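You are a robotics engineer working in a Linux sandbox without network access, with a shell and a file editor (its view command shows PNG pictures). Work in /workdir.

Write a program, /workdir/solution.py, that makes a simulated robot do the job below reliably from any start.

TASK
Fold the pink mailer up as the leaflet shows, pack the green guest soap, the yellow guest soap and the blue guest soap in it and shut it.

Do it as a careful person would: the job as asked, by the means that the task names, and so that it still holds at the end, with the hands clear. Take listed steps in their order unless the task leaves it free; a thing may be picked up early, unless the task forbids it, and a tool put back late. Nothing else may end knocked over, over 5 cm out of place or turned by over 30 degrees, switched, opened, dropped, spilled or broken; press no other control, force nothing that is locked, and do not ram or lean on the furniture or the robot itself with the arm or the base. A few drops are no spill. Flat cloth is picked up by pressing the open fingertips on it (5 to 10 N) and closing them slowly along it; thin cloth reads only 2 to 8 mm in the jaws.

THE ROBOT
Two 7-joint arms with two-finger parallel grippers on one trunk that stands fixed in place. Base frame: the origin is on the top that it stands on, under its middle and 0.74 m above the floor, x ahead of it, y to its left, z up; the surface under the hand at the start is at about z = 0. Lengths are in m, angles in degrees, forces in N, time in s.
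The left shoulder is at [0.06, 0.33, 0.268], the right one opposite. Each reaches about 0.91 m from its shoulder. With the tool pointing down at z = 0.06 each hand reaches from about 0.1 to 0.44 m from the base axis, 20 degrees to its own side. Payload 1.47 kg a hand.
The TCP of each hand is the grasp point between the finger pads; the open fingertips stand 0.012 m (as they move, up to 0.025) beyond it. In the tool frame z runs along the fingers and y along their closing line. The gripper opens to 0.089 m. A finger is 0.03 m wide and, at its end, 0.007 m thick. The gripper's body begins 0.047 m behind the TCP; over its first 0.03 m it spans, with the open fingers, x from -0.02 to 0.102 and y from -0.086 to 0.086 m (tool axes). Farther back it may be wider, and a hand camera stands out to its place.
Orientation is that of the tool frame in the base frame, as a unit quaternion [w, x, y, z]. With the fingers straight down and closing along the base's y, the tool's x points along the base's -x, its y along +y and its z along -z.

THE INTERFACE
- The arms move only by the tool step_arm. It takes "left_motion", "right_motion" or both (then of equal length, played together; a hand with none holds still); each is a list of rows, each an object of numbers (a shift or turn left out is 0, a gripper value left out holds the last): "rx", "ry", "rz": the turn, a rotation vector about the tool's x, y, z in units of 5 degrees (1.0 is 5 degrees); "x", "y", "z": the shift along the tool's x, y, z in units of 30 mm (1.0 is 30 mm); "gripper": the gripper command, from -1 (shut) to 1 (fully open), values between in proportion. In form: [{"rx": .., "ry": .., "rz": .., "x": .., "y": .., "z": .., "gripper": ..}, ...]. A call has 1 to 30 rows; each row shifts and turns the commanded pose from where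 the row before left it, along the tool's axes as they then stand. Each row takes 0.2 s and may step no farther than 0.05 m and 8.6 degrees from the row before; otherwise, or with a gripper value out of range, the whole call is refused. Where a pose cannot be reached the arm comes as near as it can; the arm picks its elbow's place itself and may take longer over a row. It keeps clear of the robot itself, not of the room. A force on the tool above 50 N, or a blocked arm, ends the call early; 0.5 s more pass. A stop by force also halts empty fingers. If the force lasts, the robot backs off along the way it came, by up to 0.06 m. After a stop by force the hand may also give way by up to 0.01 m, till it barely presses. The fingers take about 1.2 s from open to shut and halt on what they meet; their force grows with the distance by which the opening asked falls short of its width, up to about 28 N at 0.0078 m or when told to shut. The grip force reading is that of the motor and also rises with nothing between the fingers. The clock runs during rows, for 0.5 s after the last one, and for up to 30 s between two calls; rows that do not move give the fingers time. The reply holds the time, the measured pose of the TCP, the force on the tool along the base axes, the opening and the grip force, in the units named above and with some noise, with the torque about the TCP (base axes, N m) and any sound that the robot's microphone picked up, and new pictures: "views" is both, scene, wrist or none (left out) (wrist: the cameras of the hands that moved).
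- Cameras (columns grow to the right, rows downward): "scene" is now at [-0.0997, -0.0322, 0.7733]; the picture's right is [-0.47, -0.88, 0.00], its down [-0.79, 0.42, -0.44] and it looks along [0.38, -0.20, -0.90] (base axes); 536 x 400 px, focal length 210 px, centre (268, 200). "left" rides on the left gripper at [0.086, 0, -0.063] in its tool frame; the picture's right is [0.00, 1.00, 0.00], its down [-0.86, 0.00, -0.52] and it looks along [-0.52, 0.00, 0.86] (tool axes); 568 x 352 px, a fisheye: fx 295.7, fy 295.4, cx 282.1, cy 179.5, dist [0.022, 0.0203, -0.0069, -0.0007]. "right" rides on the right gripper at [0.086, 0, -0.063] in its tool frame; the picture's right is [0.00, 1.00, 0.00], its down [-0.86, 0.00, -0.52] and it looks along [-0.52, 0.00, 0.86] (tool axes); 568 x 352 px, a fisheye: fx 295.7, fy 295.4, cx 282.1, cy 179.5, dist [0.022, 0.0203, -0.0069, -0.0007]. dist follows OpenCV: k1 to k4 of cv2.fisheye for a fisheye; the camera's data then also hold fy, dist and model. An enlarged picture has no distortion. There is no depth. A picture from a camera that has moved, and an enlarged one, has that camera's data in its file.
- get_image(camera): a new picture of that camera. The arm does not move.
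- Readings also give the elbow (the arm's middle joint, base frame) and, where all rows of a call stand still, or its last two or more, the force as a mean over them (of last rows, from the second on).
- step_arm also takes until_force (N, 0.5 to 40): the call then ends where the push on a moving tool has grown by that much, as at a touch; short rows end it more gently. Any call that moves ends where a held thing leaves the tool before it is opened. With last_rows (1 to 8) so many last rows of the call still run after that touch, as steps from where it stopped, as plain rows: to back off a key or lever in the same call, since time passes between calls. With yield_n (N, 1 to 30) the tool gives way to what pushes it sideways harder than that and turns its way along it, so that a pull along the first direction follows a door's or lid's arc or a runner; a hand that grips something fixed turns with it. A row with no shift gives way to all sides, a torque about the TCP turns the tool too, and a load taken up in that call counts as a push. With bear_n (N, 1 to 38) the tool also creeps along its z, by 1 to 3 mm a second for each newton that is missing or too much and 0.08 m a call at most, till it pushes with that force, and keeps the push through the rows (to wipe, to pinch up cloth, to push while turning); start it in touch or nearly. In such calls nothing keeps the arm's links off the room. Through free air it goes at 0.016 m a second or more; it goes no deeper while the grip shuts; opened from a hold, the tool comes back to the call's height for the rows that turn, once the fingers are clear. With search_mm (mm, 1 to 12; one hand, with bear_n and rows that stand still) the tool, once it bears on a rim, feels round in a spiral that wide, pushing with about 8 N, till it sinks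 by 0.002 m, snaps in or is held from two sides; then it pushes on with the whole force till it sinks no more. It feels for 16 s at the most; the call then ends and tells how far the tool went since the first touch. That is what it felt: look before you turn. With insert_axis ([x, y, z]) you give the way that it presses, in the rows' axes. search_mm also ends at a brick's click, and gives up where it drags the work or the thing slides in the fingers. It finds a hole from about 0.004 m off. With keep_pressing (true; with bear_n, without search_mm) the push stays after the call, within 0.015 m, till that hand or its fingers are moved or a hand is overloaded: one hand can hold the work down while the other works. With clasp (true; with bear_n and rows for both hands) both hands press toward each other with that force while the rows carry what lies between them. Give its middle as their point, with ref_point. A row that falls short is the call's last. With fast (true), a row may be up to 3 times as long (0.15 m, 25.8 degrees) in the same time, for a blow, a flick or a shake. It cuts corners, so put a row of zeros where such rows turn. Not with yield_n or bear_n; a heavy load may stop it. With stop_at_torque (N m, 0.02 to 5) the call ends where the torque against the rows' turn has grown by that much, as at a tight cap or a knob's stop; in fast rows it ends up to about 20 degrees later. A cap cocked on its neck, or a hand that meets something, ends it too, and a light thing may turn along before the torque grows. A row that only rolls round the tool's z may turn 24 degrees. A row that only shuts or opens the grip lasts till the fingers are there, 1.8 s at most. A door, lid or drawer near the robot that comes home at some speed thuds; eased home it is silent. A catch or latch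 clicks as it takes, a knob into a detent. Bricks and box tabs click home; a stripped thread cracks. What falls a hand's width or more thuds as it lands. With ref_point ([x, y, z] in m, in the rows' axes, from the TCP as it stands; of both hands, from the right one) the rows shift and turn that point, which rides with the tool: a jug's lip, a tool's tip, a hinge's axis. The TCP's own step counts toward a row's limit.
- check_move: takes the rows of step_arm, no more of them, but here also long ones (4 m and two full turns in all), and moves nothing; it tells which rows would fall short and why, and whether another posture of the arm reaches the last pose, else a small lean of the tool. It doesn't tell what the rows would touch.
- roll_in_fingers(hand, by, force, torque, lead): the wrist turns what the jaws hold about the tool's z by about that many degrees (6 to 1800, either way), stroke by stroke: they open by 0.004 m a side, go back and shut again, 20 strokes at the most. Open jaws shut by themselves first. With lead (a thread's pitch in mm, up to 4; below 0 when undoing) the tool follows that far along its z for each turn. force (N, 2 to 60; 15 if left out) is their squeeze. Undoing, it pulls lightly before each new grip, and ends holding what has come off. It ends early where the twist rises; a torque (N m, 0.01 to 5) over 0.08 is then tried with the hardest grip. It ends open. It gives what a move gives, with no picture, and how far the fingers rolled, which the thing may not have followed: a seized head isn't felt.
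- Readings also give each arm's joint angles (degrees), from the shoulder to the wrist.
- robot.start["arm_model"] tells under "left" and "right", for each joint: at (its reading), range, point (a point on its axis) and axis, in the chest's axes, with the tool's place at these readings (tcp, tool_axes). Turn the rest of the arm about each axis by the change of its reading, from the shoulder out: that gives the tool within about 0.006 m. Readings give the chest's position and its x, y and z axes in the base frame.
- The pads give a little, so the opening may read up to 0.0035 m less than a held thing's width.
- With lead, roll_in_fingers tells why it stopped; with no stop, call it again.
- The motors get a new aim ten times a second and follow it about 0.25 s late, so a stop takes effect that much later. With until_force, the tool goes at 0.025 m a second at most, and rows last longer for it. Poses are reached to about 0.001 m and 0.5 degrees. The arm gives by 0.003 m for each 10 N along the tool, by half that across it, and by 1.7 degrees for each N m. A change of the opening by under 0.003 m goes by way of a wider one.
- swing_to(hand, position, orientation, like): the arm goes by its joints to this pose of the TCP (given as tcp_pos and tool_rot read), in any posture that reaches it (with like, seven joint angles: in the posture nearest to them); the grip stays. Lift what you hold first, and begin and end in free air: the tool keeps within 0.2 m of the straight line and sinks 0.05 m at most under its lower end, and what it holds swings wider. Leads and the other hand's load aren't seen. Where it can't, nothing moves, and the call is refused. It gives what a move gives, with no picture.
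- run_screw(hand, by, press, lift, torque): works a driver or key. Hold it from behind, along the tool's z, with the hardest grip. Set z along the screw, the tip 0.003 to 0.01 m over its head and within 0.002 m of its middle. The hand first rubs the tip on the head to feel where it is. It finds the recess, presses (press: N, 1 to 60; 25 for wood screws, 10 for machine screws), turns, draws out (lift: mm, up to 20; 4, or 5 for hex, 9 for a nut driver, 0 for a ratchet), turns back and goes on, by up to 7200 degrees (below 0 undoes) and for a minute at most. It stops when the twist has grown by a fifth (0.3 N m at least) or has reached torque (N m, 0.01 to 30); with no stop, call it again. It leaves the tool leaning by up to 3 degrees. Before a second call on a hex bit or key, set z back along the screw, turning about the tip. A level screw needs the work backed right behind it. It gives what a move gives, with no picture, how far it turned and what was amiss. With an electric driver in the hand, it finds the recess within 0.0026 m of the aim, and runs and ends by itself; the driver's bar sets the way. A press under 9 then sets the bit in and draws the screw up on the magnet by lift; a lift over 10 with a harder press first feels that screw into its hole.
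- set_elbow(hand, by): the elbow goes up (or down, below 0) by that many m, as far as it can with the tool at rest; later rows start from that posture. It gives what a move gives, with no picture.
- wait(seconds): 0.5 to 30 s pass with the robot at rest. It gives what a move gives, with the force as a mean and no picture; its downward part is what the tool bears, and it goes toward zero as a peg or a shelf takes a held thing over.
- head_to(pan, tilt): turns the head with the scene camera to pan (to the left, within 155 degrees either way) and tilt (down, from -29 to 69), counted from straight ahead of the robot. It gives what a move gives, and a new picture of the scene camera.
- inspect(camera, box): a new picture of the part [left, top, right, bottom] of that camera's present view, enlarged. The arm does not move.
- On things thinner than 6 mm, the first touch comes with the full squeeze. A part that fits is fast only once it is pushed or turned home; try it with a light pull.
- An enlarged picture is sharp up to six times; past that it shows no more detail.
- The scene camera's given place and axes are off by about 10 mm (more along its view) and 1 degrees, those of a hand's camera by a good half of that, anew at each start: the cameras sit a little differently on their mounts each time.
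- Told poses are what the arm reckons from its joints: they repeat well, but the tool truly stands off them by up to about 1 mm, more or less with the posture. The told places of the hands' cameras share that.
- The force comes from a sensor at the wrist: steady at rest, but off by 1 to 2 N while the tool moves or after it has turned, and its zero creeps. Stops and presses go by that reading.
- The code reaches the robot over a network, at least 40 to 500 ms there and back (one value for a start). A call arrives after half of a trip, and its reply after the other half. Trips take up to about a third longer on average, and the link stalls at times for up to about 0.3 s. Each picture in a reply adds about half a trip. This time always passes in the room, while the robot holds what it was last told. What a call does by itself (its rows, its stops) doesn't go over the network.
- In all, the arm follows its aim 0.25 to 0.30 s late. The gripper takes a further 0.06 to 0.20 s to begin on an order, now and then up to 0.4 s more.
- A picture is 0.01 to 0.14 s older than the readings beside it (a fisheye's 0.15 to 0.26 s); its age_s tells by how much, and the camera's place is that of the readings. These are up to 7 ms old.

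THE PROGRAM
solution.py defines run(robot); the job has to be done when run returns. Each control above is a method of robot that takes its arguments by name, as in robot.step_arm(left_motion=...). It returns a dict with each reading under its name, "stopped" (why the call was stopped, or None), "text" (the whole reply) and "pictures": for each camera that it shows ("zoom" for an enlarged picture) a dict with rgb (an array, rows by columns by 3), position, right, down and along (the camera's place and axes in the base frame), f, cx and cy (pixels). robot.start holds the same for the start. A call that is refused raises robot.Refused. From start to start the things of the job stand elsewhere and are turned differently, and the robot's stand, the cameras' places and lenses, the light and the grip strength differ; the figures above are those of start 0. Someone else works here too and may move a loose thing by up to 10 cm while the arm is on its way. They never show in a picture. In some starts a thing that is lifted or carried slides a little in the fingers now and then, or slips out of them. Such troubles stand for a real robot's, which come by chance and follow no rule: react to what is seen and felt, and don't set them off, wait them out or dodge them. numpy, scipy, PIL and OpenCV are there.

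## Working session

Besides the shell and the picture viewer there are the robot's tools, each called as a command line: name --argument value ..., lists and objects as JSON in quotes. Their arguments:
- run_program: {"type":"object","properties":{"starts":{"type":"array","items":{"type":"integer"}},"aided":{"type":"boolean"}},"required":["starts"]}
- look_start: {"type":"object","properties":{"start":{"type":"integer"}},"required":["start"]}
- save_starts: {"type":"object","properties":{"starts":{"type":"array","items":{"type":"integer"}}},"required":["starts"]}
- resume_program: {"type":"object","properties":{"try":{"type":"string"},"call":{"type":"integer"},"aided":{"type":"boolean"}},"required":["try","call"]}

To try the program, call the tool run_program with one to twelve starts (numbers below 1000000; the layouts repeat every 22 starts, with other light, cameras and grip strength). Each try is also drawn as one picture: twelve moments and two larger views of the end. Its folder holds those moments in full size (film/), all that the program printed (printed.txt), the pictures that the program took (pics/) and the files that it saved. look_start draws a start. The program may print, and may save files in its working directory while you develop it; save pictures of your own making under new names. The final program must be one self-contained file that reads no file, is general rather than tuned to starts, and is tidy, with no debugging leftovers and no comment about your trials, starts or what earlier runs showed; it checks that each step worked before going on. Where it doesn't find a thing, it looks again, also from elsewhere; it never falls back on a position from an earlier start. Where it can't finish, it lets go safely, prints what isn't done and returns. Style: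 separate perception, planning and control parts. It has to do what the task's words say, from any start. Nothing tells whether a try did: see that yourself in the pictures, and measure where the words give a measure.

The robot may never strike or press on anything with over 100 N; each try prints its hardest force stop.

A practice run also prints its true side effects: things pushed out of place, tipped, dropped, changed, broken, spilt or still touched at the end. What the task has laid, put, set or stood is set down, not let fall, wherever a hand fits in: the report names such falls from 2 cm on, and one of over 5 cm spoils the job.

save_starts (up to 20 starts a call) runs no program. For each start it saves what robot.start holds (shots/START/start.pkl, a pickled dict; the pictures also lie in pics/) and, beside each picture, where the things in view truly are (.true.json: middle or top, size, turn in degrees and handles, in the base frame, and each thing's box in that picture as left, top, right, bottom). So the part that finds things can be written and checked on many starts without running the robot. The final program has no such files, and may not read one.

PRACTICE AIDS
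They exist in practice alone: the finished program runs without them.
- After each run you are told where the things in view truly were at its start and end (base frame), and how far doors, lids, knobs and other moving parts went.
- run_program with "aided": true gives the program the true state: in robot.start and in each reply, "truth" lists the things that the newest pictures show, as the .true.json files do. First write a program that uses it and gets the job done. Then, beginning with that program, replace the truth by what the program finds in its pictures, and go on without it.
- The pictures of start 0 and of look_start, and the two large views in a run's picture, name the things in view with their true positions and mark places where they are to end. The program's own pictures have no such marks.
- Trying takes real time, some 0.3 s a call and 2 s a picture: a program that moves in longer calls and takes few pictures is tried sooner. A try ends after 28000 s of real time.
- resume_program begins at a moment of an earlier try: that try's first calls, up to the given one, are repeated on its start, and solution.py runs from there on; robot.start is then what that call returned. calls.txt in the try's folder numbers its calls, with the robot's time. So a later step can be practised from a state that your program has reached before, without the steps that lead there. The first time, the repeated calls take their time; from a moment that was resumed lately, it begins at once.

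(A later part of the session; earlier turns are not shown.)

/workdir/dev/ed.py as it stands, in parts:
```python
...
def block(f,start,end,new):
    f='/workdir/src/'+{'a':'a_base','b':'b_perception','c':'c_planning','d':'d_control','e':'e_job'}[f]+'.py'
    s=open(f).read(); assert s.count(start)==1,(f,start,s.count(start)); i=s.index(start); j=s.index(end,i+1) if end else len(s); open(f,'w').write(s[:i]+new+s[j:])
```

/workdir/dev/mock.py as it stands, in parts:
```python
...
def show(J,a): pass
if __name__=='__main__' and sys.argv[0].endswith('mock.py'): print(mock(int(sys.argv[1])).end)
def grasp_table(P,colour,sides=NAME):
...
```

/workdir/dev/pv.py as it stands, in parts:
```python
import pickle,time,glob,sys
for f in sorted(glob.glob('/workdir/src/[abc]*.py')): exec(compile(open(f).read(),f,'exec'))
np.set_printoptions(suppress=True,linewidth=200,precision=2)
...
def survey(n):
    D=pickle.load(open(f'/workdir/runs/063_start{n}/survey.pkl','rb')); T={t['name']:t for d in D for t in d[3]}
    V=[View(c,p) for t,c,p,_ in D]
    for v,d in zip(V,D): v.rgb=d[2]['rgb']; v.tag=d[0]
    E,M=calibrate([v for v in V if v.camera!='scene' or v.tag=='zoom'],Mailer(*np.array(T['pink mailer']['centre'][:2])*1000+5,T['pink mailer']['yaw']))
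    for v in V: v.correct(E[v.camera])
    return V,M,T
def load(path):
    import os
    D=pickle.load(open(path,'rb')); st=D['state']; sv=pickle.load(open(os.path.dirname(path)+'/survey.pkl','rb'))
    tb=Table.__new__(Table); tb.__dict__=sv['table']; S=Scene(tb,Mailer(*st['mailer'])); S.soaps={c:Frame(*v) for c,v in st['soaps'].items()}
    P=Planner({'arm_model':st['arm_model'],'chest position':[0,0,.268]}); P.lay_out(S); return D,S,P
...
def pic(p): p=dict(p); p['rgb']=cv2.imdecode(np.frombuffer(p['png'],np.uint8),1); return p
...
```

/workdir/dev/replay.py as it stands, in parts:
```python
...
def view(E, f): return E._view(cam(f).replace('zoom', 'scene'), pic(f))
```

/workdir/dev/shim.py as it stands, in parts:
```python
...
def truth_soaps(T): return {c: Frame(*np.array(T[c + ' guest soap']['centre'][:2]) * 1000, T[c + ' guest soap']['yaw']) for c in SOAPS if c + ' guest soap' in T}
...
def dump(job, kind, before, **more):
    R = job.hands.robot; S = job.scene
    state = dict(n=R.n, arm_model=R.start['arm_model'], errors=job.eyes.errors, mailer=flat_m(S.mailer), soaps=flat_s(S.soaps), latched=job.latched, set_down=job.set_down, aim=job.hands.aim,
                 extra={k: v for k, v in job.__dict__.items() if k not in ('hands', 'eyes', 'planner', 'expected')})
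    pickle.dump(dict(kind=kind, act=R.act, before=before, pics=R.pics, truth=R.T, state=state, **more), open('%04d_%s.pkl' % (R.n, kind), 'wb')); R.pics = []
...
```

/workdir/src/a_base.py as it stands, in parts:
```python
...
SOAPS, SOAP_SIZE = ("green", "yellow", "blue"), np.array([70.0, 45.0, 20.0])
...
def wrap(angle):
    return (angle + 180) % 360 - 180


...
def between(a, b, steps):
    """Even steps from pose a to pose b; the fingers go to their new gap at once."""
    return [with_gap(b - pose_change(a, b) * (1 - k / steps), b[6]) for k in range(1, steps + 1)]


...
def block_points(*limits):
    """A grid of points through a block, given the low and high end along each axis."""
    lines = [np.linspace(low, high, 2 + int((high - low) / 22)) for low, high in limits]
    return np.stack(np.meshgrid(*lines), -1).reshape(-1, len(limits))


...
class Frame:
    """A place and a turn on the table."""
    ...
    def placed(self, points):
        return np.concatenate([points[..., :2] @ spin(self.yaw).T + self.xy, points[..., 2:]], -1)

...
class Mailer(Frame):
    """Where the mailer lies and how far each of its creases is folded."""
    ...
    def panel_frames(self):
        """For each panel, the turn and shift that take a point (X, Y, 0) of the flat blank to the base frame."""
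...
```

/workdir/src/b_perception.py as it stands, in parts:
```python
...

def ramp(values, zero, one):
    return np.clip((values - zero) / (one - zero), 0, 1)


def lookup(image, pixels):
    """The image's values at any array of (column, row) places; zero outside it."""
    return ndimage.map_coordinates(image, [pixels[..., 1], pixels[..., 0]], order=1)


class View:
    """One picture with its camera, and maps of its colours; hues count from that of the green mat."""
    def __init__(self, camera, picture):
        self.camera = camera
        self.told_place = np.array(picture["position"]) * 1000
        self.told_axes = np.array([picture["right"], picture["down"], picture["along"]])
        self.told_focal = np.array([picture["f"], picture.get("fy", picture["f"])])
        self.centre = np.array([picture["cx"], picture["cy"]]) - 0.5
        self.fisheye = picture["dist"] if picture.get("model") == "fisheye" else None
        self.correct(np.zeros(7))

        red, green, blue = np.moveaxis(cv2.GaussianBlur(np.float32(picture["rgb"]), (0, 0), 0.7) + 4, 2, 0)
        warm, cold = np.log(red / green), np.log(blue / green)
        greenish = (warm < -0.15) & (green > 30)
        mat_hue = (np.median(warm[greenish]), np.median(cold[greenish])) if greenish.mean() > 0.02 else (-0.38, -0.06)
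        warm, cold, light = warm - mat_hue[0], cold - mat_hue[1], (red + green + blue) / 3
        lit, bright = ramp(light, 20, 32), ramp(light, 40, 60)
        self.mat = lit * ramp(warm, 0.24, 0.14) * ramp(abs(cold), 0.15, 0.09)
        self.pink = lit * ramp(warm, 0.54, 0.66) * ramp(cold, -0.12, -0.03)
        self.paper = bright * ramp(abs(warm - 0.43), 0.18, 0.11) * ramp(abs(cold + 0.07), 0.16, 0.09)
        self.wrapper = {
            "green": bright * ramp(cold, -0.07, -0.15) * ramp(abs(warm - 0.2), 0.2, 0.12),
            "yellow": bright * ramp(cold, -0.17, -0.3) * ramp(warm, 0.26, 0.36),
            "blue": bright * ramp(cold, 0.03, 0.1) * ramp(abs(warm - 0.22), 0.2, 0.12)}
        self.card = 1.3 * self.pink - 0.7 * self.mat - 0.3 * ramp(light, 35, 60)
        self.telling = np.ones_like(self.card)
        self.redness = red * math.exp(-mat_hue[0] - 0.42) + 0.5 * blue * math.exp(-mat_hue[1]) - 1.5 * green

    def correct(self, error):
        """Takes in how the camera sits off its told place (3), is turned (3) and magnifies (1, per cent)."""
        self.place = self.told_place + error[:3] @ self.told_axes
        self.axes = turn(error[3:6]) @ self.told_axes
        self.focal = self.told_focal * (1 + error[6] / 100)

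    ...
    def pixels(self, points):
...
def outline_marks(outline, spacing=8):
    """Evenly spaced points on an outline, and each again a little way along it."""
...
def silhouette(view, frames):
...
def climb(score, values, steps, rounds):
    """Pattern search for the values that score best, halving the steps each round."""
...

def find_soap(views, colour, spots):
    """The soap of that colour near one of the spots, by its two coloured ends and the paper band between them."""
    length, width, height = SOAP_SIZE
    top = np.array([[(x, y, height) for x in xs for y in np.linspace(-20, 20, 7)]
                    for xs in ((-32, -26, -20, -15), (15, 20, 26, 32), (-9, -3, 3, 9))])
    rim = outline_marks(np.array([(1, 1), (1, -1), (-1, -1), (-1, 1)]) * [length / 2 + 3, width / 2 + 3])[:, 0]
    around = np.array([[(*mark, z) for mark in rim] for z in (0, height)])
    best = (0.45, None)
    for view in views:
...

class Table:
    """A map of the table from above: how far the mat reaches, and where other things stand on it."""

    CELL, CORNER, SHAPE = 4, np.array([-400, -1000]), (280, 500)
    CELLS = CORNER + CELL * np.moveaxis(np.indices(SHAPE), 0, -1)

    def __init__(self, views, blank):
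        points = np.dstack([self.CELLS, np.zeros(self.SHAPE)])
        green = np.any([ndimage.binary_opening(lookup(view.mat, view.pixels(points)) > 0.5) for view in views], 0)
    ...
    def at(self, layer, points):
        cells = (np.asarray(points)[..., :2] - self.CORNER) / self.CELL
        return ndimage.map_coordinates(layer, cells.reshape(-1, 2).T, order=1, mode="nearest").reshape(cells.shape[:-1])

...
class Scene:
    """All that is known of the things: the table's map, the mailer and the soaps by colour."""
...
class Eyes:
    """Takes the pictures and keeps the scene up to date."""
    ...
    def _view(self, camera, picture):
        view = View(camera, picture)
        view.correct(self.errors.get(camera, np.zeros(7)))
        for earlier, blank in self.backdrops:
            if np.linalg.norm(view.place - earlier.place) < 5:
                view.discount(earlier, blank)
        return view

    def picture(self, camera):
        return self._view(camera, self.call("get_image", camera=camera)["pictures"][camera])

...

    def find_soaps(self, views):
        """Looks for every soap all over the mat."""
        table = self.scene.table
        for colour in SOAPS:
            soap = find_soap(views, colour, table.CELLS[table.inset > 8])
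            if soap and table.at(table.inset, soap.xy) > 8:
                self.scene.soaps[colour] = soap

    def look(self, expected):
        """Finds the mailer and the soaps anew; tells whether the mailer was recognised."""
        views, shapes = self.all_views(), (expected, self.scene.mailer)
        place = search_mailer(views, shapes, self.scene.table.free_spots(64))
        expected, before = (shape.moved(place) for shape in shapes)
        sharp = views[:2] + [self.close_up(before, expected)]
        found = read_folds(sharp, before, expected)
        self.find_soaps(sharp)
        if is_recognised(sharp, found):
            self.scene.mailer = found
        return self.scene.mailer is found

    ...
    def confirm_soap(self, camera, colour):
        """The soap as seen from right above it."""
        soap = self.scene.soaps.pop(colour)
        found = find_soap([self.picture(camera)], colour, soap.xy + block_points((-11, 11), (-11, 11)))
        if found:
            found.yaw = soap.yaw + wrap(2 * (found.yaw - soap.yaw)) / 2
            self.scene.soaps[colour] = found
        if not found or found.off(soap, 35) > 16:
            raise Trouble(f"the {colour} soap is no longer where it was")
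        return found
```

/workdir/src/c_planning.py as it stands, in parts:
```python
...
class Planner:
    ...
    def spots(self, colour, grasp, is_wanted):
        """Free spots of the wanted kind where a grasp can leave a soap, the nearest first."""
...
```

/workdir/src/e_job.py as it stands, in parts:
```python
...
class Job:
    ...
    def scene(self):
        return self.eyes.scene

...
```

```bash
cd /workdir && cat src/*.py > solution.py && diff -r src keep/src_106 && echo "src = keep/src_106"; ls runs/113_start1046; sed -n '60,200p' dev/pv.py; sed -n '/^def is_packed/,/^class Grasp/p' src/c_planning.py; for d in runs/113_*; do echo $d $(grep SURVEY $d/log.txt); done
```

```text
src = keep/src_106
0030_look.pkl
0035_confirm_soap.pkl
0044_confirm_soap.pkl
calls.txt
film
film.png
joints.txt
log.txt
pics
printed.txt
solution.py
survey.pkl
    def call(name,camera,**k): c,p=pics.pop(0); return {'pictures':{'zoom' if name=='inspect' else c:pic(p)}}
    E=Eyes(call); E.errors=st['errors']; E.scene=S; E.overview=E._view('scene',pic(sv['pics'][0][1]))
    blank=Mailer(*sv['blank']) if 'blank' in sv else truth_mailer(sv['truth'],Mailer(0,0,0)); E.backdrops=[(E._view(c,pic(p)),blank) for c,p in sv['pics'][-4:-1]]
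    V=[E._view(c,pic(p)) for c,p in D['pics']]
    for v,(c,p) in zip(V,D['pics']): v.rgb=pic(p)['rgb']
    return D,E,(V[:2]+V[3:] if len(V)==4 else V)
def panel(V,M,h=330):
    out=[]
    for v in V[:3]:
        im=draw(v,v.rgb,M); px=(v.pixels(np.vstack(outlines(M.panel_frames())))*2); c=(px.min(0)+px.max(0))/2; w=max(np.ptp(px,axis=0)*[1,1.6])/2+30
        out.append(cv2.resize(cv2.getRectSubPix(im,(int(2*w),int(2*w/1.6)),tuple(c)),(int(h*1.6),h),interpolation=cv2.INTER_AREA))
    return np.hstack(out)
def likeness(views,mailer):
    masks = [silhouette(view, mailer.panel_frames()) > 0 for view in views]
    pink, mat = np.hstack([[(view.pink * view.telling)[mask], view.mat[mask]] for view, mask in zip(views, masks)])
    return pink.mean(),mat.mean()
def fine_hand(pose):
    global HAND_SHAPES, block_points
    keep,bp=HAND_SHAPES,block_points; HAND_SHAPES=FINE
    block_points=lambda *L: np.stack(np.meshgrid(*[np.linspace(a,b,2+int((b-a)/7)) for a,b in L]),-1).reshape(-1,len(L))
    try: return hand_points(pose)
    finally: HAND_SHAPES,block_points=keep,bp
FINE={}
def gaps(M,pose):
    pts=fine_hand(pose); out={}
    for name,(axes,origin) in M.panel_frames().items():
        flat=(pts-origin)@axes; d=np.hypot(np.maximum(outline_distance(flat,PANELS[name][3]),0),np.maximum(abs(flat[:,2])-HALF_CARD,0)); i=d.argmin(); out[ab(name)]=(d[i],((pts[i]-pose[:3])@tool_axes(pose)).round().tolist())
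    return out
def is_packed(mailer, soap):
    corners = mailer.local(soap.placed(block_points((-35, 35), (-22.5, 22.5))))
    return (abs(corners - [0, SLOT_Y]) <= [87, 46]).all()


class Grasp:
runs/113_start1000 SURVEY (135,-137,265.0) [ -32. -808.] [624. 508.]
runs/113_start1002 SURVEY (156,151,301.4) [ -28. -412.] [624. 904.]
runs/113_start1016 SURVEY (108,146,273.3) [ -28. -512.] [628. 812.]
runs/113_start1026 SURVEY (179,-128,108.7) [-368. -760.] [284. 556.]
runs/113_start1046 SURVEY (156,152,301.4) [ -28. -408.] [624. 904.]
runs/113_start1052 SURVEY (125,64,276.7) [ -32. -508.] [624. 808.]
runs/113_start1090 SURVEY (156,152,301.4) [ -28.2 -411.9] [623.1 907.9]
runs/113_start62 SURVEY (125,64,276.7) [ -31.9 -507.8] [622.6 807.9]
```

```bash
cd /workdir && cat > dev/soapset.py <<'EOF'
"""Builds /tmp/soapset.pkl: cases of (name, kind, pictures, errors, table, truth, guess, mailer)."""
import sys, os; sys.path.insert(0, '/workdir/dev')
exec(open('/workdir/dev/pv.py').read())
cases = []
for d in sorted(glob.glob('/workdir/runs/09[78]_*')) + sorted(glob.glob('/workdir/runs/113_*')):
    sv = pickle.load(open(d + '/survey.pkl', 'rb')); P = sorted(glob.glob(d + '/0*.pkl')); name = os.path.basename(d)
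    if not P: continue
    errors = pickle.load(open(P[0], 'rb'))['state']['errors']
    flat = lambda S: {c: (*f.xy, f.yaw) for c, f in S.items()}
    known = truth_soaps(sv['truth'])
    pics = [(c, p) for c, p in sv['pics'][1:-1] if c != 'scene'] + sv['pics'][-1:]
    cases.append(dict(name=name + ' survey', kind='survey', pics=pics, errors=errors, run=d, truth=flat(known), mailer=sv['blank']))
    last = None; since = 0
    for f in P:
        D = pickle.load(open(f, 'rb'))
        if D['kind'] == 'confirm': continue
        known.update(truth_soaps(D['truth'])); M = D['state']['mailer']
        if D['kind'] == 'look':
            if M[3]['wing', 1] > 20 or M[3]['wing', -1] > 20: continue
            key = np.round(np.array([known[c].xy for c in SOAPS]) / 8); since += 1
            if last is not None and abs(key - last).max() < 2 and since < 9: continue
            last = key; since = 0; pics = D['pics'][:2] + D['pics'][3:]
        else: pics = D['pics']
        cases.append(dict(name=name + ' ' + os.path.basename(f)[:4], kind=D['kind'], pics=pics, errors=errors, run=d, truth=flat(known), mailer=M,
                          args=D['args'], before=D['before'][1]))
pickle.dump(cases, open('/tmp/soapset.pkl', 'wb'))
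from collections import Counter; print(Counter(c['kind'] for c in cases))
EOF
python3 dev/soapset.py; ls -la /tmp/soapset.pkl
```

```text
Counter({'look': 192, 'confirm_soap': 105, 'survey': 32})
-rw-r--r-- 1 agent agent 268459481 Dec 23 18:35 /tmp/soapset.pkl
```

```bash
cd /workdir && cat dev/ed.py && cat > dev/soapeval.py <<'EOF'
"""python3 dev/soapeval.py LEVEL [stride] [filter]: LEVEL 0 = as taken, else the mat's green in a made-up sun patch."""
import sys, os, zlib
exec(open('/workdir/dev/pv.py').read().replace('/workdir/src/', os.environ.get('SRC', '/workdir/src/')))
def sunny(c, p, level, seed, whole=False):
    p = pic(p)
    if not level: return p
    v = View(c, p); m = v.mat > 0.5; rgb = p['rgb'].astype(np.float32); rng = np.random.default_rng(seed)
    if m.sum() < 500: return p
    gain = max(1, level / np.percentile(rgb[..., 1][m], 70))
    if whole: w = np.ones(m.shape, np.float32)
    else:
        edge, slope = rng.uniform(120, 330), rng.uniform(-0.3, 0.3)
        g = np.stack(np.meshgrid(np.arange(-300, 700, 2.), np.arange(-1000, 1000, 2.)), -1).reshape(-1, 2); g = g[g[:, 0] < edge + slope * g[:, 1]]
        px = np.int32(v.pixels(np.c_[g, np.zeros(len(g))])); ok = (px >= 0).all(1) & (px < m.shape[::-1]).all(1)
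        w = np.zeros(m.shape, np.float32); w[px[ok, 1], px[ok, 0]] = 1; w = cv2.GaussianBlur(cv2.dilate(w, np.ones((5, 5))), (0, 0), 7)
    p['rgb'] = np.uint8(np.clip(rgb * (1 + (gain * np.array([1.03, 1, 0.97]) - 1) * w[..., None]), 0, 255)); return p
def setup(case, level):
    sv = pickle.load(open(case['run'] + '/survey.pkl', 'rb')); tb = Table.__new__(Table); tb.__dict__ = sv['table']
    seed = zlib.crc32(case['name'].encode()); near = case['kind'] == 'confirm_soap'
    P = [(c, sunny(c, p, level, seed, near)) for c, p in case['pics']]
    E = Eyes(lambda name, camera: {'pictures': {camera: P[0][1]}}); E.errors = case['errors']; E.scene = Scene(tb, Mailer(*case['mailer']))
    V = [E._view(c, p) for c, p in P]
    for v, (c, p) in zip(V, P): v.rgb = p['rgb']
    return E, V
def err(f, t): return np.hypot(*(f.xy - t[:2])), abs(wrap(2 * (f.yaw - t[2])) / 2)
if __name__ == '__main__':
    level = int(sys.argv[1]); stride = int(sys.argv[2]) if len(sys.argv) > 2 else 1; filt = sys.argv[3] if len(sys.argv) > 3 else ''
    R = {}; t0 = time.time(); bad = []
    cases = [c for c in pickle.load(open('/tmp/soapset.pkl', 'rb')) if re.search(filt, c['name'] + ' ' + c['kind'])][::stride]
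    for case in cases:
        E, V = setup(case, level); T = case['truth']
        if case['kind'] == 'confirm_soap':
            cam_, colour = case['args']; t = T[colour]
            if np.hypot(*(np.array(case['before'][colour][:2]) - t[:2])) > 20: continue
            E.scene.soaps = {colour: Frame(t[0] + 5, t[1] - 5, t[2] + 5)}
            try: E.confirm_soap(cam_, colour)
            except Trouble: pass
            T = {colour: t}
        else: E.find_soaps(V)
        for c, t in T.items():
            f = E.scene.soaps.get(c); e = err(f, t) if f else (np.inf, np.inf); what = 'ok'
            if not f: what = 'missed'
            elif e[0] > 25: what = 'swapped' if min(err(f, u)[0] for u in T.values()) < 25 else 'FALSE'
            elif e[0] + .6 * e[1] > (5 if len(V) == 1 else 14): what = 'rough'
            R.setdefault(case['kind'], []).append((what, *e))
            if what != 'ok': bad.append('%s %s %s %s %s->%s' % (case['name'], case['kind'][:4], c[0], what, np.round(t).astype(int).tolist(), f and np.r_[f.xy, f.yaw].round().astype(int).tolist()))
    from collections import Counter
    print('\n'.join(bad[:int(os.environ.get('N', 12))]))
    for k, v in R.items():
        e = np.array([x[1:] for x in v if x[0] in ('ok', 'rough')]).reshape(-1, 2)
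        print(level, k, dict(Counter(x[0] for x in v)), *(['mm', np.percentile(e[:, 0], [50, 95, 100]).round(1), 'deg', np.percentile(e[:, 1], [50, 95, 100]).round(1)] if len(e) else []))
    print('%.1f s a case' % ((time.time() - t0) / len(cases)))
EOF
export OMP_NUM_THREADS=1; (N=8 python3 dev/soapeval.py 0 2 > /tmp/o1 2>&1 &  N=0 python3 dev/soapeval.py 200 4 > /tmp/o2 2>&1; wait); cat /tmp/o1 /tmp/o2
```

```text
def sub(f,a,b):
    f='/workdir/src/'+{'a':'a_base','b':'b_perception','c':'c_planning','d':'d_control','e':'e_job'}[f]+'.py'
    s=open(f).read(); assert s.count(a)==1,(f,a,s.count(a)); open(f,'w').write(s.replace(a,b))
def block(f,start,end,new):
    f='/workdir/src/'+{'a':'a_base','b':'b_perception','c':'c_planning','d':'d_control','e':'e_job'}[f]+'.py'
    s=open(f).read(); assert s.count(start)==1,(f,start,s.count(start)); i=s.index(start); j=s.index(end,i+1) if end else len(s); open(f,'w').write(s[:i]+new+s[j:])
097_start20 0619 conf y rough [307, 375, 10]->[304, 374, 7]
098_start36 0030 look y rough [212, -416, -77]->[220, -412, 111]
098_start36 0048 look y rough [212, -416, -77]->[220, -412, 111]
098_start36 0068 look y FALSE [212, -416, -77]->[-17, -720, 167]
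098_start7 0303 look y rough [176, -514, -63]->[187, -508, 121]
113_start1046 0030 look y missed [130, 664, 79]->None
113_start62 0029 look g missed [159, 512, -73]->None
113_start62 0029 look y missed [50, 492, -137]->None
0 survey {'ok': 36} mm [1.5 3.7 4.3] deg [1. 3. 3.]
0 confirm_soap {'ok': 56, 'rough': 1} mm [1.6 3.2 4.7] deg [1. 3. 3.]
0 look {'ok': 281, 'rough': 3, 'FALSE': 1, 'missed': 3} mm [ 1.5  5.1 12.3] deg [1. 3. 8.]
0.6 s a case

200 survey {'ok': 12, 'missed': 6} mm [ 1.5  8.  12.7] deg [1.  2.9 4. ]
200 confirm_soap {'ok': 7, 'missed': 24, 'rough': 2} mm [ 2.9  8.3 10.7] deg [1.  5.8 7. ]
200 look {'missed': 42, 'ok': 81, 'FALSE': 6, 'rough': 3} mm [ 1.6  9.5 23.6] deg [ 1.  3. 18.]
0.8 s a case
```

```bash
cd /workdir && python3 - <<'EOF'
import sys; sys.path.insert(0,'dev'); from ed import *
block('b','        red, green, blue = np.moveaxis(cv2.GaussianBlur','        self.card = 1.3', '''        red, green, blue = rgb = np.moveaxis(cv2.GaussianBlur(np.float32(picture["rgb"]), (0, 0), 0.7) + 4, 2, 0).copy()
        warm, cold = np.log(red / green), np.log(blue / green)
        greenish = (warm < -0.15) & (green > 30) & (green < 250)
        mat_hue = (np.median(warm[greenish]), np.median(cold[greenish])) if greenish.mean() > 0.02 else (-0.38, -0.06)
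        warm, cold, light = warm - mat_hue[0], cold - mat_hue[1], (red + green + blue) / 3
        lit, bright, washed_out = ramp(light, 20, 32), ramp(light, 40, 60), ramp(rgb, 243, 255)

        def hues(usual_warm, usual_cold):
            """Sunlight can wash a channel out; it is then taken to be as strong as a thing of that hue would make it."""
            excess = np.array([warm - usual_warm, 0 * warm, cold - usual_cold])
            lost = washed_out * (excess.max(0) - excess)
            return warm + lost[0] - lost[1], cold + lost[2] - lost[1]

        def looks_like(name):
            return bright * np.prod([np.interp(hue, limits, [0, 1, 1, 1, 0]) for hue, limits
                                     in zip(hues(*(limits[2] for limits in HUES[name])), HUES[name])], 0, np.float32)

        self.mat = lit * ramp(warm, 0.24, 0.14) * ramp(abs(cold), 0.15, 0.09)
        self.pink = lit * ramp(warm, 0.54, 0.66) * ramp(cold, -0.12, -0.03)
        self.paper, self.wrapper = looks_like("paper"), {colour: looks_like(colour) for colour in SOAPS}
        self.glare, self.other = washed_out[1], bright * (1 - self.mat) * (1 - self.pink)
''')
sub('b','''def ramp(values, zero, one):''','''# How much warmer (redder) and colder (bluer) than the mat a thing looks: never below, seldom below, usually,
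# seldom above and never above.
HUES = {"paper": ((0.25, 0.32, 0.43, 0.54, 0.61), (-0.23, -0.16, -0.07, 0.02, 0.09)),
        "green": ((0, 0.08, 0.2, 0.32, 0.4), (-0.5, -0.36, -0.22, -0.15, -0.07)),
        "yellow": ((0.26, 0.36, 0.55, 1.5, 2), (-4, -3, -0.6, -0.3, -0.17)),
        "blue": ((0.02, 0.1, 0.22, 0.34, 0.42), (0.03, 0.1, 0.18, 1, 2))}


def ramp(values, zero, one):''')
block('b','def find_soap(views','class Table','''SOAP_TOP = np.array([[(x, y, SOAP_SIZE[2]) for x in xs for y in np.linspace(-20, 20, 7)]
                     for xs in ((-32, -26, -20, -15), (15, 20, 26, 32), (-9, -3, 3, 9))])
SOAP_RIM = np.array([[(*mark, z) for mark in outline_marks([(1, 1), (1, -1), (-1, -1), (-1, 1)] * (SOAP_SIZE[:2] / 2 + 3))[:, 0]]
                     for z in (0, SOAP_SIZE[2])])
LEAST_LIKENESS = 0.45


def sight_soap(view, colour, spots):
    """Places near the spots, each with its score, where two ends of that colour show with a paper band between."""
    wrapper, sightings = view.wrapper[colour], []
    either = np.minimum(wrapper + view.paper, 1)
    body = (either + view.other) / 2

    def score(values):
        on, off = (view.pixels(Frame(*values).placed(points)) for points in (SOAP_TOP, SOAP_RIM))
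        parts = [*lookup(wrapper, on[:2]).mean(1), lookup(view.paper, on[2]).mean()]
        return (min(parts) + np.mean(parts) + lookup(body, on).mean()) / 3 - lookup(beyond, off).min(0).mean()

    def blurred(image, radius):
        return lookup(cv2.GaussianBlur(image, (0, 0), radius * view.focal[0] / view.place[2]), pixels)

    beyond = body / 2 + view.glare
    pixels = view.pixels(np.column_stack([spots, np.full(len(spots), SOAP_SIZE[2])]))
    likely = blurred(wrapper, 12) * blurred(view.paper, 12) * ramp(blurred(view.glare, 40), 0.65, 0.4)
    for _ in range(4):
        if likely.max(initial=0) < 0.05:
            break
        spot = spots[likely.argmax()]
        likely[np.linalg.norm(spots - spot, axis=1) < 50] = 0
        starts = sorted(([*spot, yaw] for yaw in range(0, 180, 15)), key=score)[-4:]
        sightings.append(max((climb(score, start, [4, 4, 8], 4) for start in starts), key=lambda found: found[0]))
    return [(value, Frame(*place)) for value, place in sightings if value > LEAST_LIKENESS]


def shows_bare_mat(views, soap):
    return any(lookup(view.mat, view.pixels(soap.placed(SOAP_TOP))).mean() > 0.6 for view in views)


def match_soaps(sightings):
    """The best choice of at most one sighting for each colour, with no two in the same place."""
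    def worth(choice):
        places = [soap.xy for _, soap in choice if soap]
        apart = all(np.linalg.norm(a - b) > 30 for a, b in itertools.combinations(places, 2))
        return apart * sum(value for value, _ in choice)

    best = max(itertools.product(*(seen + [(LEAST_LIKENESS - 0.1, None)] for seen in sightings.values())), key=worth)
    return {colour: soap for colour, (_, soap) in zip(sightings, best) if soap}


''')
block('b','    def find_soaps(self, views):','    def look(self','''    def find_soaps(self, views):
        """Looks for every soap all over the mat; one that is out of sight is taken to be where it was."""
        table, sightings = self.scene.table, {}
        for colour in SOAPS:
            seen = [one for view in views for one in sight_soap(view, colour, table.CELLS[table.inset > 8])]
            seen += [(LEAST_LIKENESS, self.scene.soaps[colour])] if colour in self.scene.soaps else []
            sightings[colour] = [(value, soap) for value, soap in seen
                                 if table.at(table.inset, soap.xy) > 8 and not shows_bare_mat(views, soap)]
        self.scene.soaps = match_soaps(sightings)

''')
sub('b','''        found = find_soap([self.picture(camera)], colour, soap.xy + block_points((-11, 11), (-11, 11)))
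''','''        seen = sight_soap(self.picture(camera), colour, soap.xy + block_points((-11, 11), (-11, 11)))
        found = seen[0][1] if seen else None
''')
EOF
cat > /tmp/h.py <<'EOF'
import sys; sys.argv=['x']; __name__='x'
exec(open('/workdir/dev/soapeval.py').read())
H={k:[] for k in ('paper',*SOAPS)}
for case in pickle.load(open('/tmp/soapset.pkl','rb')):
    if case['kind']!='confirm_soap': continue
    c,p=case['pics'][0]; p=pic(p); v=View(c,p); v.correct(case['errors'][c]); col=case['args'][1]
    rgb=cv2.GaussianBlur(np.float32(p['rgb']),(0,0),.7)+4; L=np.log(rgb); m=np.median((L-L[...,1:2])[v.mat>.5],0); g=np.median(L[...,1][v.mat>.5])
    px=v.pixels(Frame(*case['truth'][col]).placed(SOAP_TOP*[.95,.8,1]))
    S=np.stack([lookup(L[...,i],px) for i in range(3)],-1)
    for k,s in ((col,S[:2].reshape(-1,3)),('paper',S[2])):
        s=s[(s.max(1)<np.log(245))&(s.min(1)>0)]-m; H[k]+=list(np.c_[s[:,0]-s[:,1],s[:,2]-s[:,1],s[:,1]-g])
for k,v in H.items(): print(k,len(v),np.percentile(v,[2,10,50,90,98],axis=0).T.round(2).tolist())
EOF
export OMP_NUM_THREADS=1; python3 /tmp/h.py;  (N=8 python3 dev/soapeval.py 0 2 > /tmp/o1 2>&1 &  N=20 python3 dev/soapeval.py 200 4 > /tmp/o2 2>&1; wait); cat /tmp/o1 /tmp/o2
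```

```text
paper 2601 [[0.27, 0.37, 0.43, 0.47, 0.5], [-0.18, -0.12, -0.08, -0.05, -0.03], [0.22, 0.46, 0.75, 0.9, 1.03]]
green 2069 [[0.07, 0.08, 0.15, 0.32, 0.39], [-0.29, -0.27, -0.23, -0.15, -0.1], [0.17, 0.36, 0.52, 0.69, 0.87]]
yellow 1567 [[0.43, 0.5, 0.59, 0.66, 0.7], [-1.28, -1.18, -0.78, -0.29, -0.18], [0.23, 0.37, 0.52, 0.68, 0.77]]
blue 1792 [[0.09, 0.1, 0.18, 0.37, 0.42], [-0.04, 0.03, 0.16, 0.21, 0.22], [0.22, 0.35, 0.52, 0.7, 0.97]]
097_start20 0053 look y FALSE [289, 393, 166]->[104, 328, 117]
097_start20 0619 conf y rough [307, 375, 10]->[304, 374, 7]
098_start9 0277 look g missed [214, 475, -135]->None
113_start1016 0030 look y FALSE [159, 479, 163]->[81, 362, 165]
113_start1046 0030 look y rough [130, 664, 79]->[137, 666, 151]
113_start62 0029 look y missed [50, 492, -137]->None
0 survey {'ok': 36} mm [1.3 3.4 3.8] deg [1.  2.2 3. ]
0 confirm_soap {'ok': 56, 'rough': 1} mm [1.5 3.2 4.7] deg [1. 3. 3.]
0 look {'ok': 283, 'FALSE': 2, 'missed': 2, 'rough': 1} mm [1.5 3.9 9.7] deg [ 1.  3. 72.]
0.8 s a case
097_start10 survey surv b FALSE [257, -416, -81]->[216, -33, 82]
097_start13 survey surv y FALSE [284, 232, -72]->[212, -295, 21]
097_start13 0316 look g FALSE [231, 452, 35]->[254, -273, 3]
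097_start13 0316 look b swapped [224, -389, -42]->[232, 451, 35]
097_start15 0030 look g FALSE [244, 174, 36]->[172, 40, 111]
097_start15 0073 look g FALSE [195, 138, 37]->[226, -264, 21]
097_start15 0073 look y FALSE [242, 346, 5]->[82, 90, 21]
097_start15 0115 look y FALSE [242, 346, 5]->[240, 70, 21]
097_start19 0029 look g FALSE [201, -417, -145]->[-109, 194, 88]
097_start19 0029 look y FALSE [290, -405, 84]->[76, -219, 12]
097_start19 0029 look b swapped [225, 336, 30]->[190, -422, 36]
097_start19 0625 look y missed [290, -405, 84]->None
097_start20 0029 look g FALSE [178, 525, -72]->[88, -45, 75]
097_start20 0029 look y missed [289, 393, 166]->None
097_start20 0029 look b missed [284, -109, 164]->None
097_start21 survey surv y rough [125, 482, 91]->[126, 467, 86]
097_start3 0765 look g FALSE [241, -361, -10]->[134, 316, 10]
097_start4 0155 look g FALSE [260, 403, -145]->[28, 104, 89]
097_start4 0155 look y FALSE [159, 479, 163]->[132, 18, 182]
097_start4 0155 look b FALSE [40, -206, -42]->[179, 9, 8]
200 survey {'ok': 14, 'FALSE': 3, 'rough': 1} mm [ 1.1  7.  15.1] deg [0.  2.9 5. ]
200 confirm_soap {'ok': 32, 'rough': 1} mm [1.1 3.2 3.9] deg [1.  3.4 6. ]
200 look {'FALSE': 41, 'ok': 61, 'swapped': 2, 'missed': 26, 'rough': 2} mm [ 1.1  4.5 12. ] deg [ 1.   2.9 77. ]
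1.3 s a case
```

```bash
cd /workdir && cat > dev/soapshow.py <<'EOF'
"""python3 dev/soapshow.py LEVEL:name ...  -> /tmp/a.png"""
import sys; A = sys.argv[1:]; __name__ = 'x'
exec(open('/workdir/dev/soapeval.py').read())
C = pickle.load(open('/tmp/soapset.pkl', 'rb')); rows = []
for a in A:
    level, name, *k = a.split(':'); case = next(c for c in C if re.search(name, c['name'])); E, V = setup(case, int(level)); E.find_soaps(V)
    v = V[int(k[0]) if k else 0]; im = v.rgb.copy()
    for c, f in E.scene.soaps.items():
        cv2.polylines(im, [np.int32(v.pixels(f.placed(np.array([(35, 22, 20.), (35, -22, 20), (-35, -22, 20), (-35, 22, 20)]))))], True, {'g': (0, 255, 0), 'y': (255, 0, 0), 'b': (0, 0, 255)}[c[0]])
    rows.append(np.hstack([im, np.uint8(255 * np.dstack([v.wrapper['yellow'], v.wrapper['green'], v.wrapper['blue']])), np.uint8(255 * np.dstack([v.pink, v.mat, v.paper]))]))
Image = __import__('PIL.Image').Image; W = max(r.shape[1] for r in rows)
Image.fromarray(np.vstack([np.pad(r, ((0, 0), (0, W - r.shape[1]), (0, 0))) for r in rows])).save('/tmp/a.png')
EOF
python3 dev/soapshow.py "0:113_start62 0029" "0:113_start1016 0030" "200:097_start15 0030" "200:097_start4 0155"
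```

```text
(no output)
```

View /tmp/a.png

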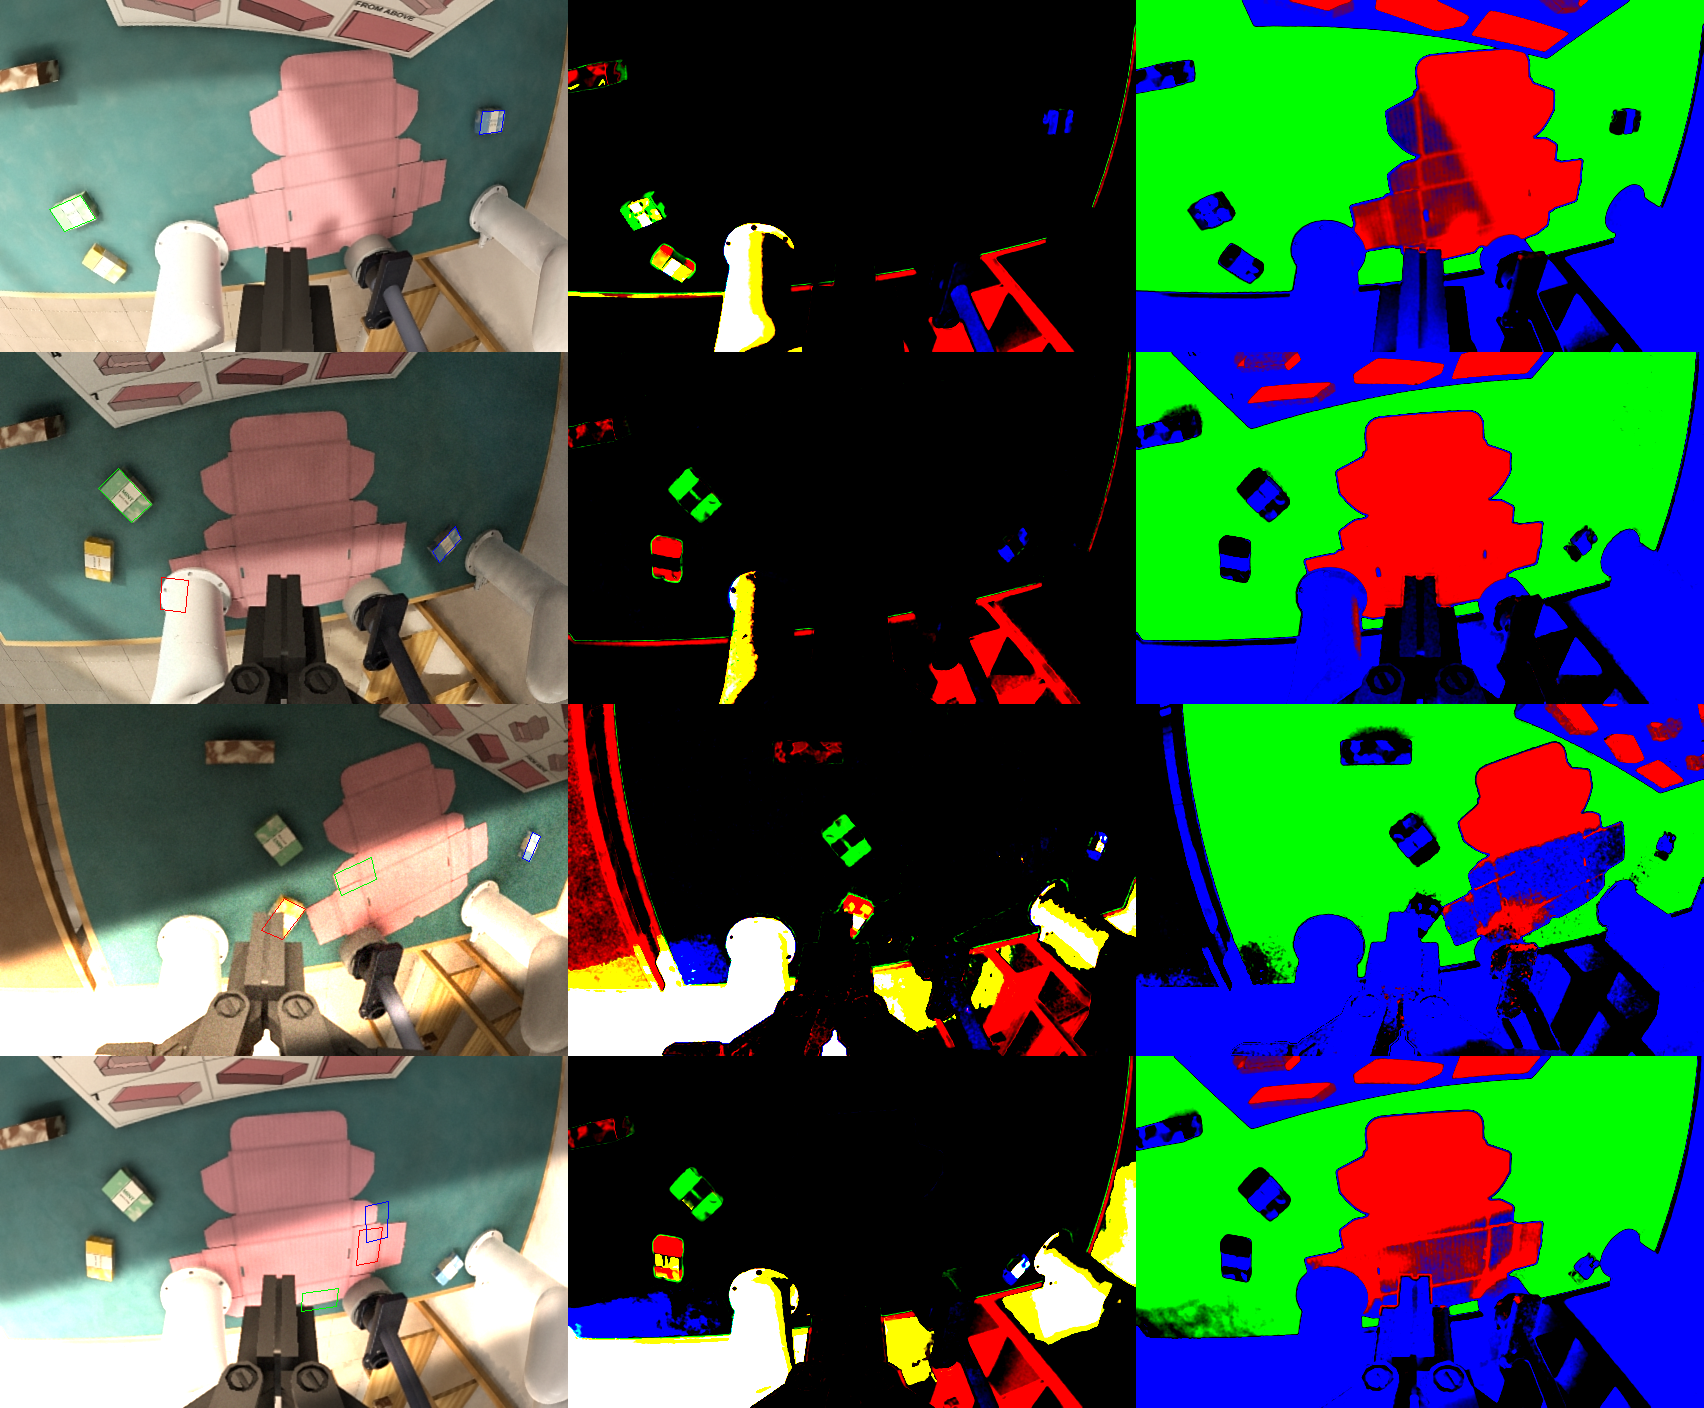

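```bash
cd /workdir && cat > /tmp/h.py <<'EOF'
import sys; sys.argv=['x']; __name__='x'
exec(open('/workdir/dev/soapeval.py').read())
A={'pink':[], 'white':[], 'pinkall':[]}
for case in pickle.load(open('/tmp/soapset.pkl','rb')):
    if case['kind']!='survey': continue
    H={k:[] for k in A}
    for c,p in case['pics']:
        p=pic(p); v=View(c,p); v.correct(case['errors'][c])
        rgb=cv2.GaussianBlur(np.float32(p['rgb']),(0,0),.7)+4; L=np.log(rgb); D=L-L[...,1:2]; D-=np.median(D[v.mat>.5],0)
        s=silhouette(v,Mailer(*case['mailer']).panel_frames()); ins=cv2.erode(s,np.ones((7,7)))>0; out=cv2.dilate(s,np.ones((9,9)))==0
        F=np.dstack([D[...,0],D[...,2],rgb[...,1]])
        cl=(rgb[...,0]>252)&(rgb[...,1]<248)
        H['pink']+=list(F[ins&cl][::3]); H['white']+=list(F[out&cl&(D[...,2]>-.2)][::3]); H['pinkall']+=list(F[ins&(v.pink>.5)&(rgb[...,0]<245)][::50])
    if case['name'].startswith('113') or len(H['pink'])>1000:
        print(case['name'],*['%s %d %s'%(k,len(v),np.percentile(v,[5,50,95],axis=0).T.round(2).tolist()) for k,v in H.items() if len(v)>50],sep='\n   ')
    for k in A: A[k]+=H[k]
for k,v in A.items(): print(k,len(v),np.percentile(v,[2,10,50,90,98],axis=0).T.round(2).tolist())
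EOF
python3 /tmp/h.py
```

```text
097_start20 survey
   pink 1931 [[0.47, 0.61, 0.66], [0.02, 0.06, 0.07], [189.3, 198.82, 233.46]]
   white 1348 [[0.39, 0.43, 0.46], [-0.09, -0.02, 0.04], [230.75, 239.64, 247.18]]
   pinkall 4555 [[0.65, 0.79, 0.84], [0.01, 0.04, 0.06], [72.86, 96.34, 167.11]]
098_start9 survey
   pink 3641 [[0.61, 0.67, 0.69], [0.04, 0.05, 0.06], [183.93, 190.99, 202.13]]
   white 1138 [[0.4, 0.43, 0.46], [-0.1, -0.05, 0.01], [229.68, 242.05, 247.48]]
   pinkall 4231 [[0.66, 0.72, 0.8], [0.03, 0.05, 0.06], [90.69, 141.01, 174.62]]
113_start1000 survey
   pink 71 [[0.39, 0.4, 0.4], [0.03, 0.03, 0.04], [240.8, 242.22, 244.85]]
   white 3248 [[0.33, 0.34, 0.43], [-0.06, 0.03, 0.08], [227.3, 242.83, 246.57]]
   pinkall 4839 [[0.71, 0.76, 0.83], [0.03, 0.07, 0.1], [66.49, 108.44, 135.26]]
113_start1002 survey
   pink 1138 [[0.43, 0.62, 0.72], [-0.0, 0.03, 0.05], [188.47, 204.36, 244.43]]
   white 6247 [[0.41, 0.45, 0.5], [-0.09, -0.07, -0.05], [226.66, 237.49, 247.1]]
   pinkall 4573 [[0.73, 0.79, 0.87], [-0.0, 0.03, 0.07], [82.25, 107.67, 135.25]]
113_start1016 survey
   pink 4808 [[0.55, 0.63, 0.65], [0.03, 0.06, 0.08], [179.57, 192.11, 211.61]]
   white 4106 [[0.38, 0.43, 0.45], [-0.07, -0.04, 0.06], [232.69, 239.99, 247.18]]
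   pinkall 4033 [[0.66, 0.78, 0.83], [0.01, 0.04, 0.06], [82.3, 100.31, 162.98]]
113_start1026 survey
   white 369 [[0.37, 0.4, 0.42], [-0.1, 0.02, 0.03], [242.21, 245.75, 247.86]]
   pinkall 4180 [[0.64, 0.69, 0.75], [0.02, 0.06, 0.07], [111.64, 149.99, 171.87]]
113_start1046 survey
   pink 277 [[0.7, 0.72, 0.73], [0.06, 0.07, 0.07], [163.05, 166.32, 169.95]]
   white 6219 [[0.34, 0.39, 0.44], [-0.07, -0.03, 0.02], [222.06, 232.79, 245.95]]
   pinkall 4537 [[0.73, 0.76, 0.79], [0.05, 0.06, 0.08], [88.89, 126.28, 149.89]]
113_start1052 survey
   white 3394 [[0.36, 0.4, 0.47], [-0.14, -0.09, -0.04], [229.85, 241.86, 247.48]]
   pinkall 5014 [[0.7, 0.76, 0.81], [0.02, 0.05, 0.1], [79.91, 118.25, 135.79]]
113_start1090 survey
   pink 4687 [[0.62, 0.65, 0.66], [0.06, 0.07, 0.08], [181.61, 185.88, 192.97]]
   white 1161 [[0.38, 0.4, 0.44], [-0.03, 0.03, 0.05], [231.64, 240.3, 247.06]]
   pinkall 4342 [[0.64, 0.79, 0.86], [0.03, 0.05, 0.07], [70.02, 94.4, 175.04]]
113_start62 survey
   pink 12667 [[0.59, 0.63, 0.66], [0.04, 0.05, 0.06], [186.65, 192.77, 202.34]]
   white 1036 [[0.37, 0.39, 0.44], [-0.16, -0.0, 0.01], [229.22, 242.46, 247.58]]
   pinkall 3825 [[0.65, 0.76, 0.8], [0.02, 0.04, 0.05], [94.18, 118.87, 176.44]]
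pink 29376 [[0.43, 0.59, 0.64, 0.67, 0.69], [0.02, 0.04, 0.05, 0.07, 0.08], [179.74, 183.39, 191.69, 203.58, 240.06]]
white 50398 [[0.33, 0.36, 0.41, 0.47, 0.5], [-0.16, -0.11, -0.03, 0.03, 0.06], [221.35, 228.46, 238.66, 246.28, 247.65]]
pinkall 143781 [[0.66, 0.71, 0.76, 0.81, 0.85], [0.01, 0.03, 0.05, 0.07, 0.08], [66.17, 84.18, 110.82, 139.1, 166.1]]
```

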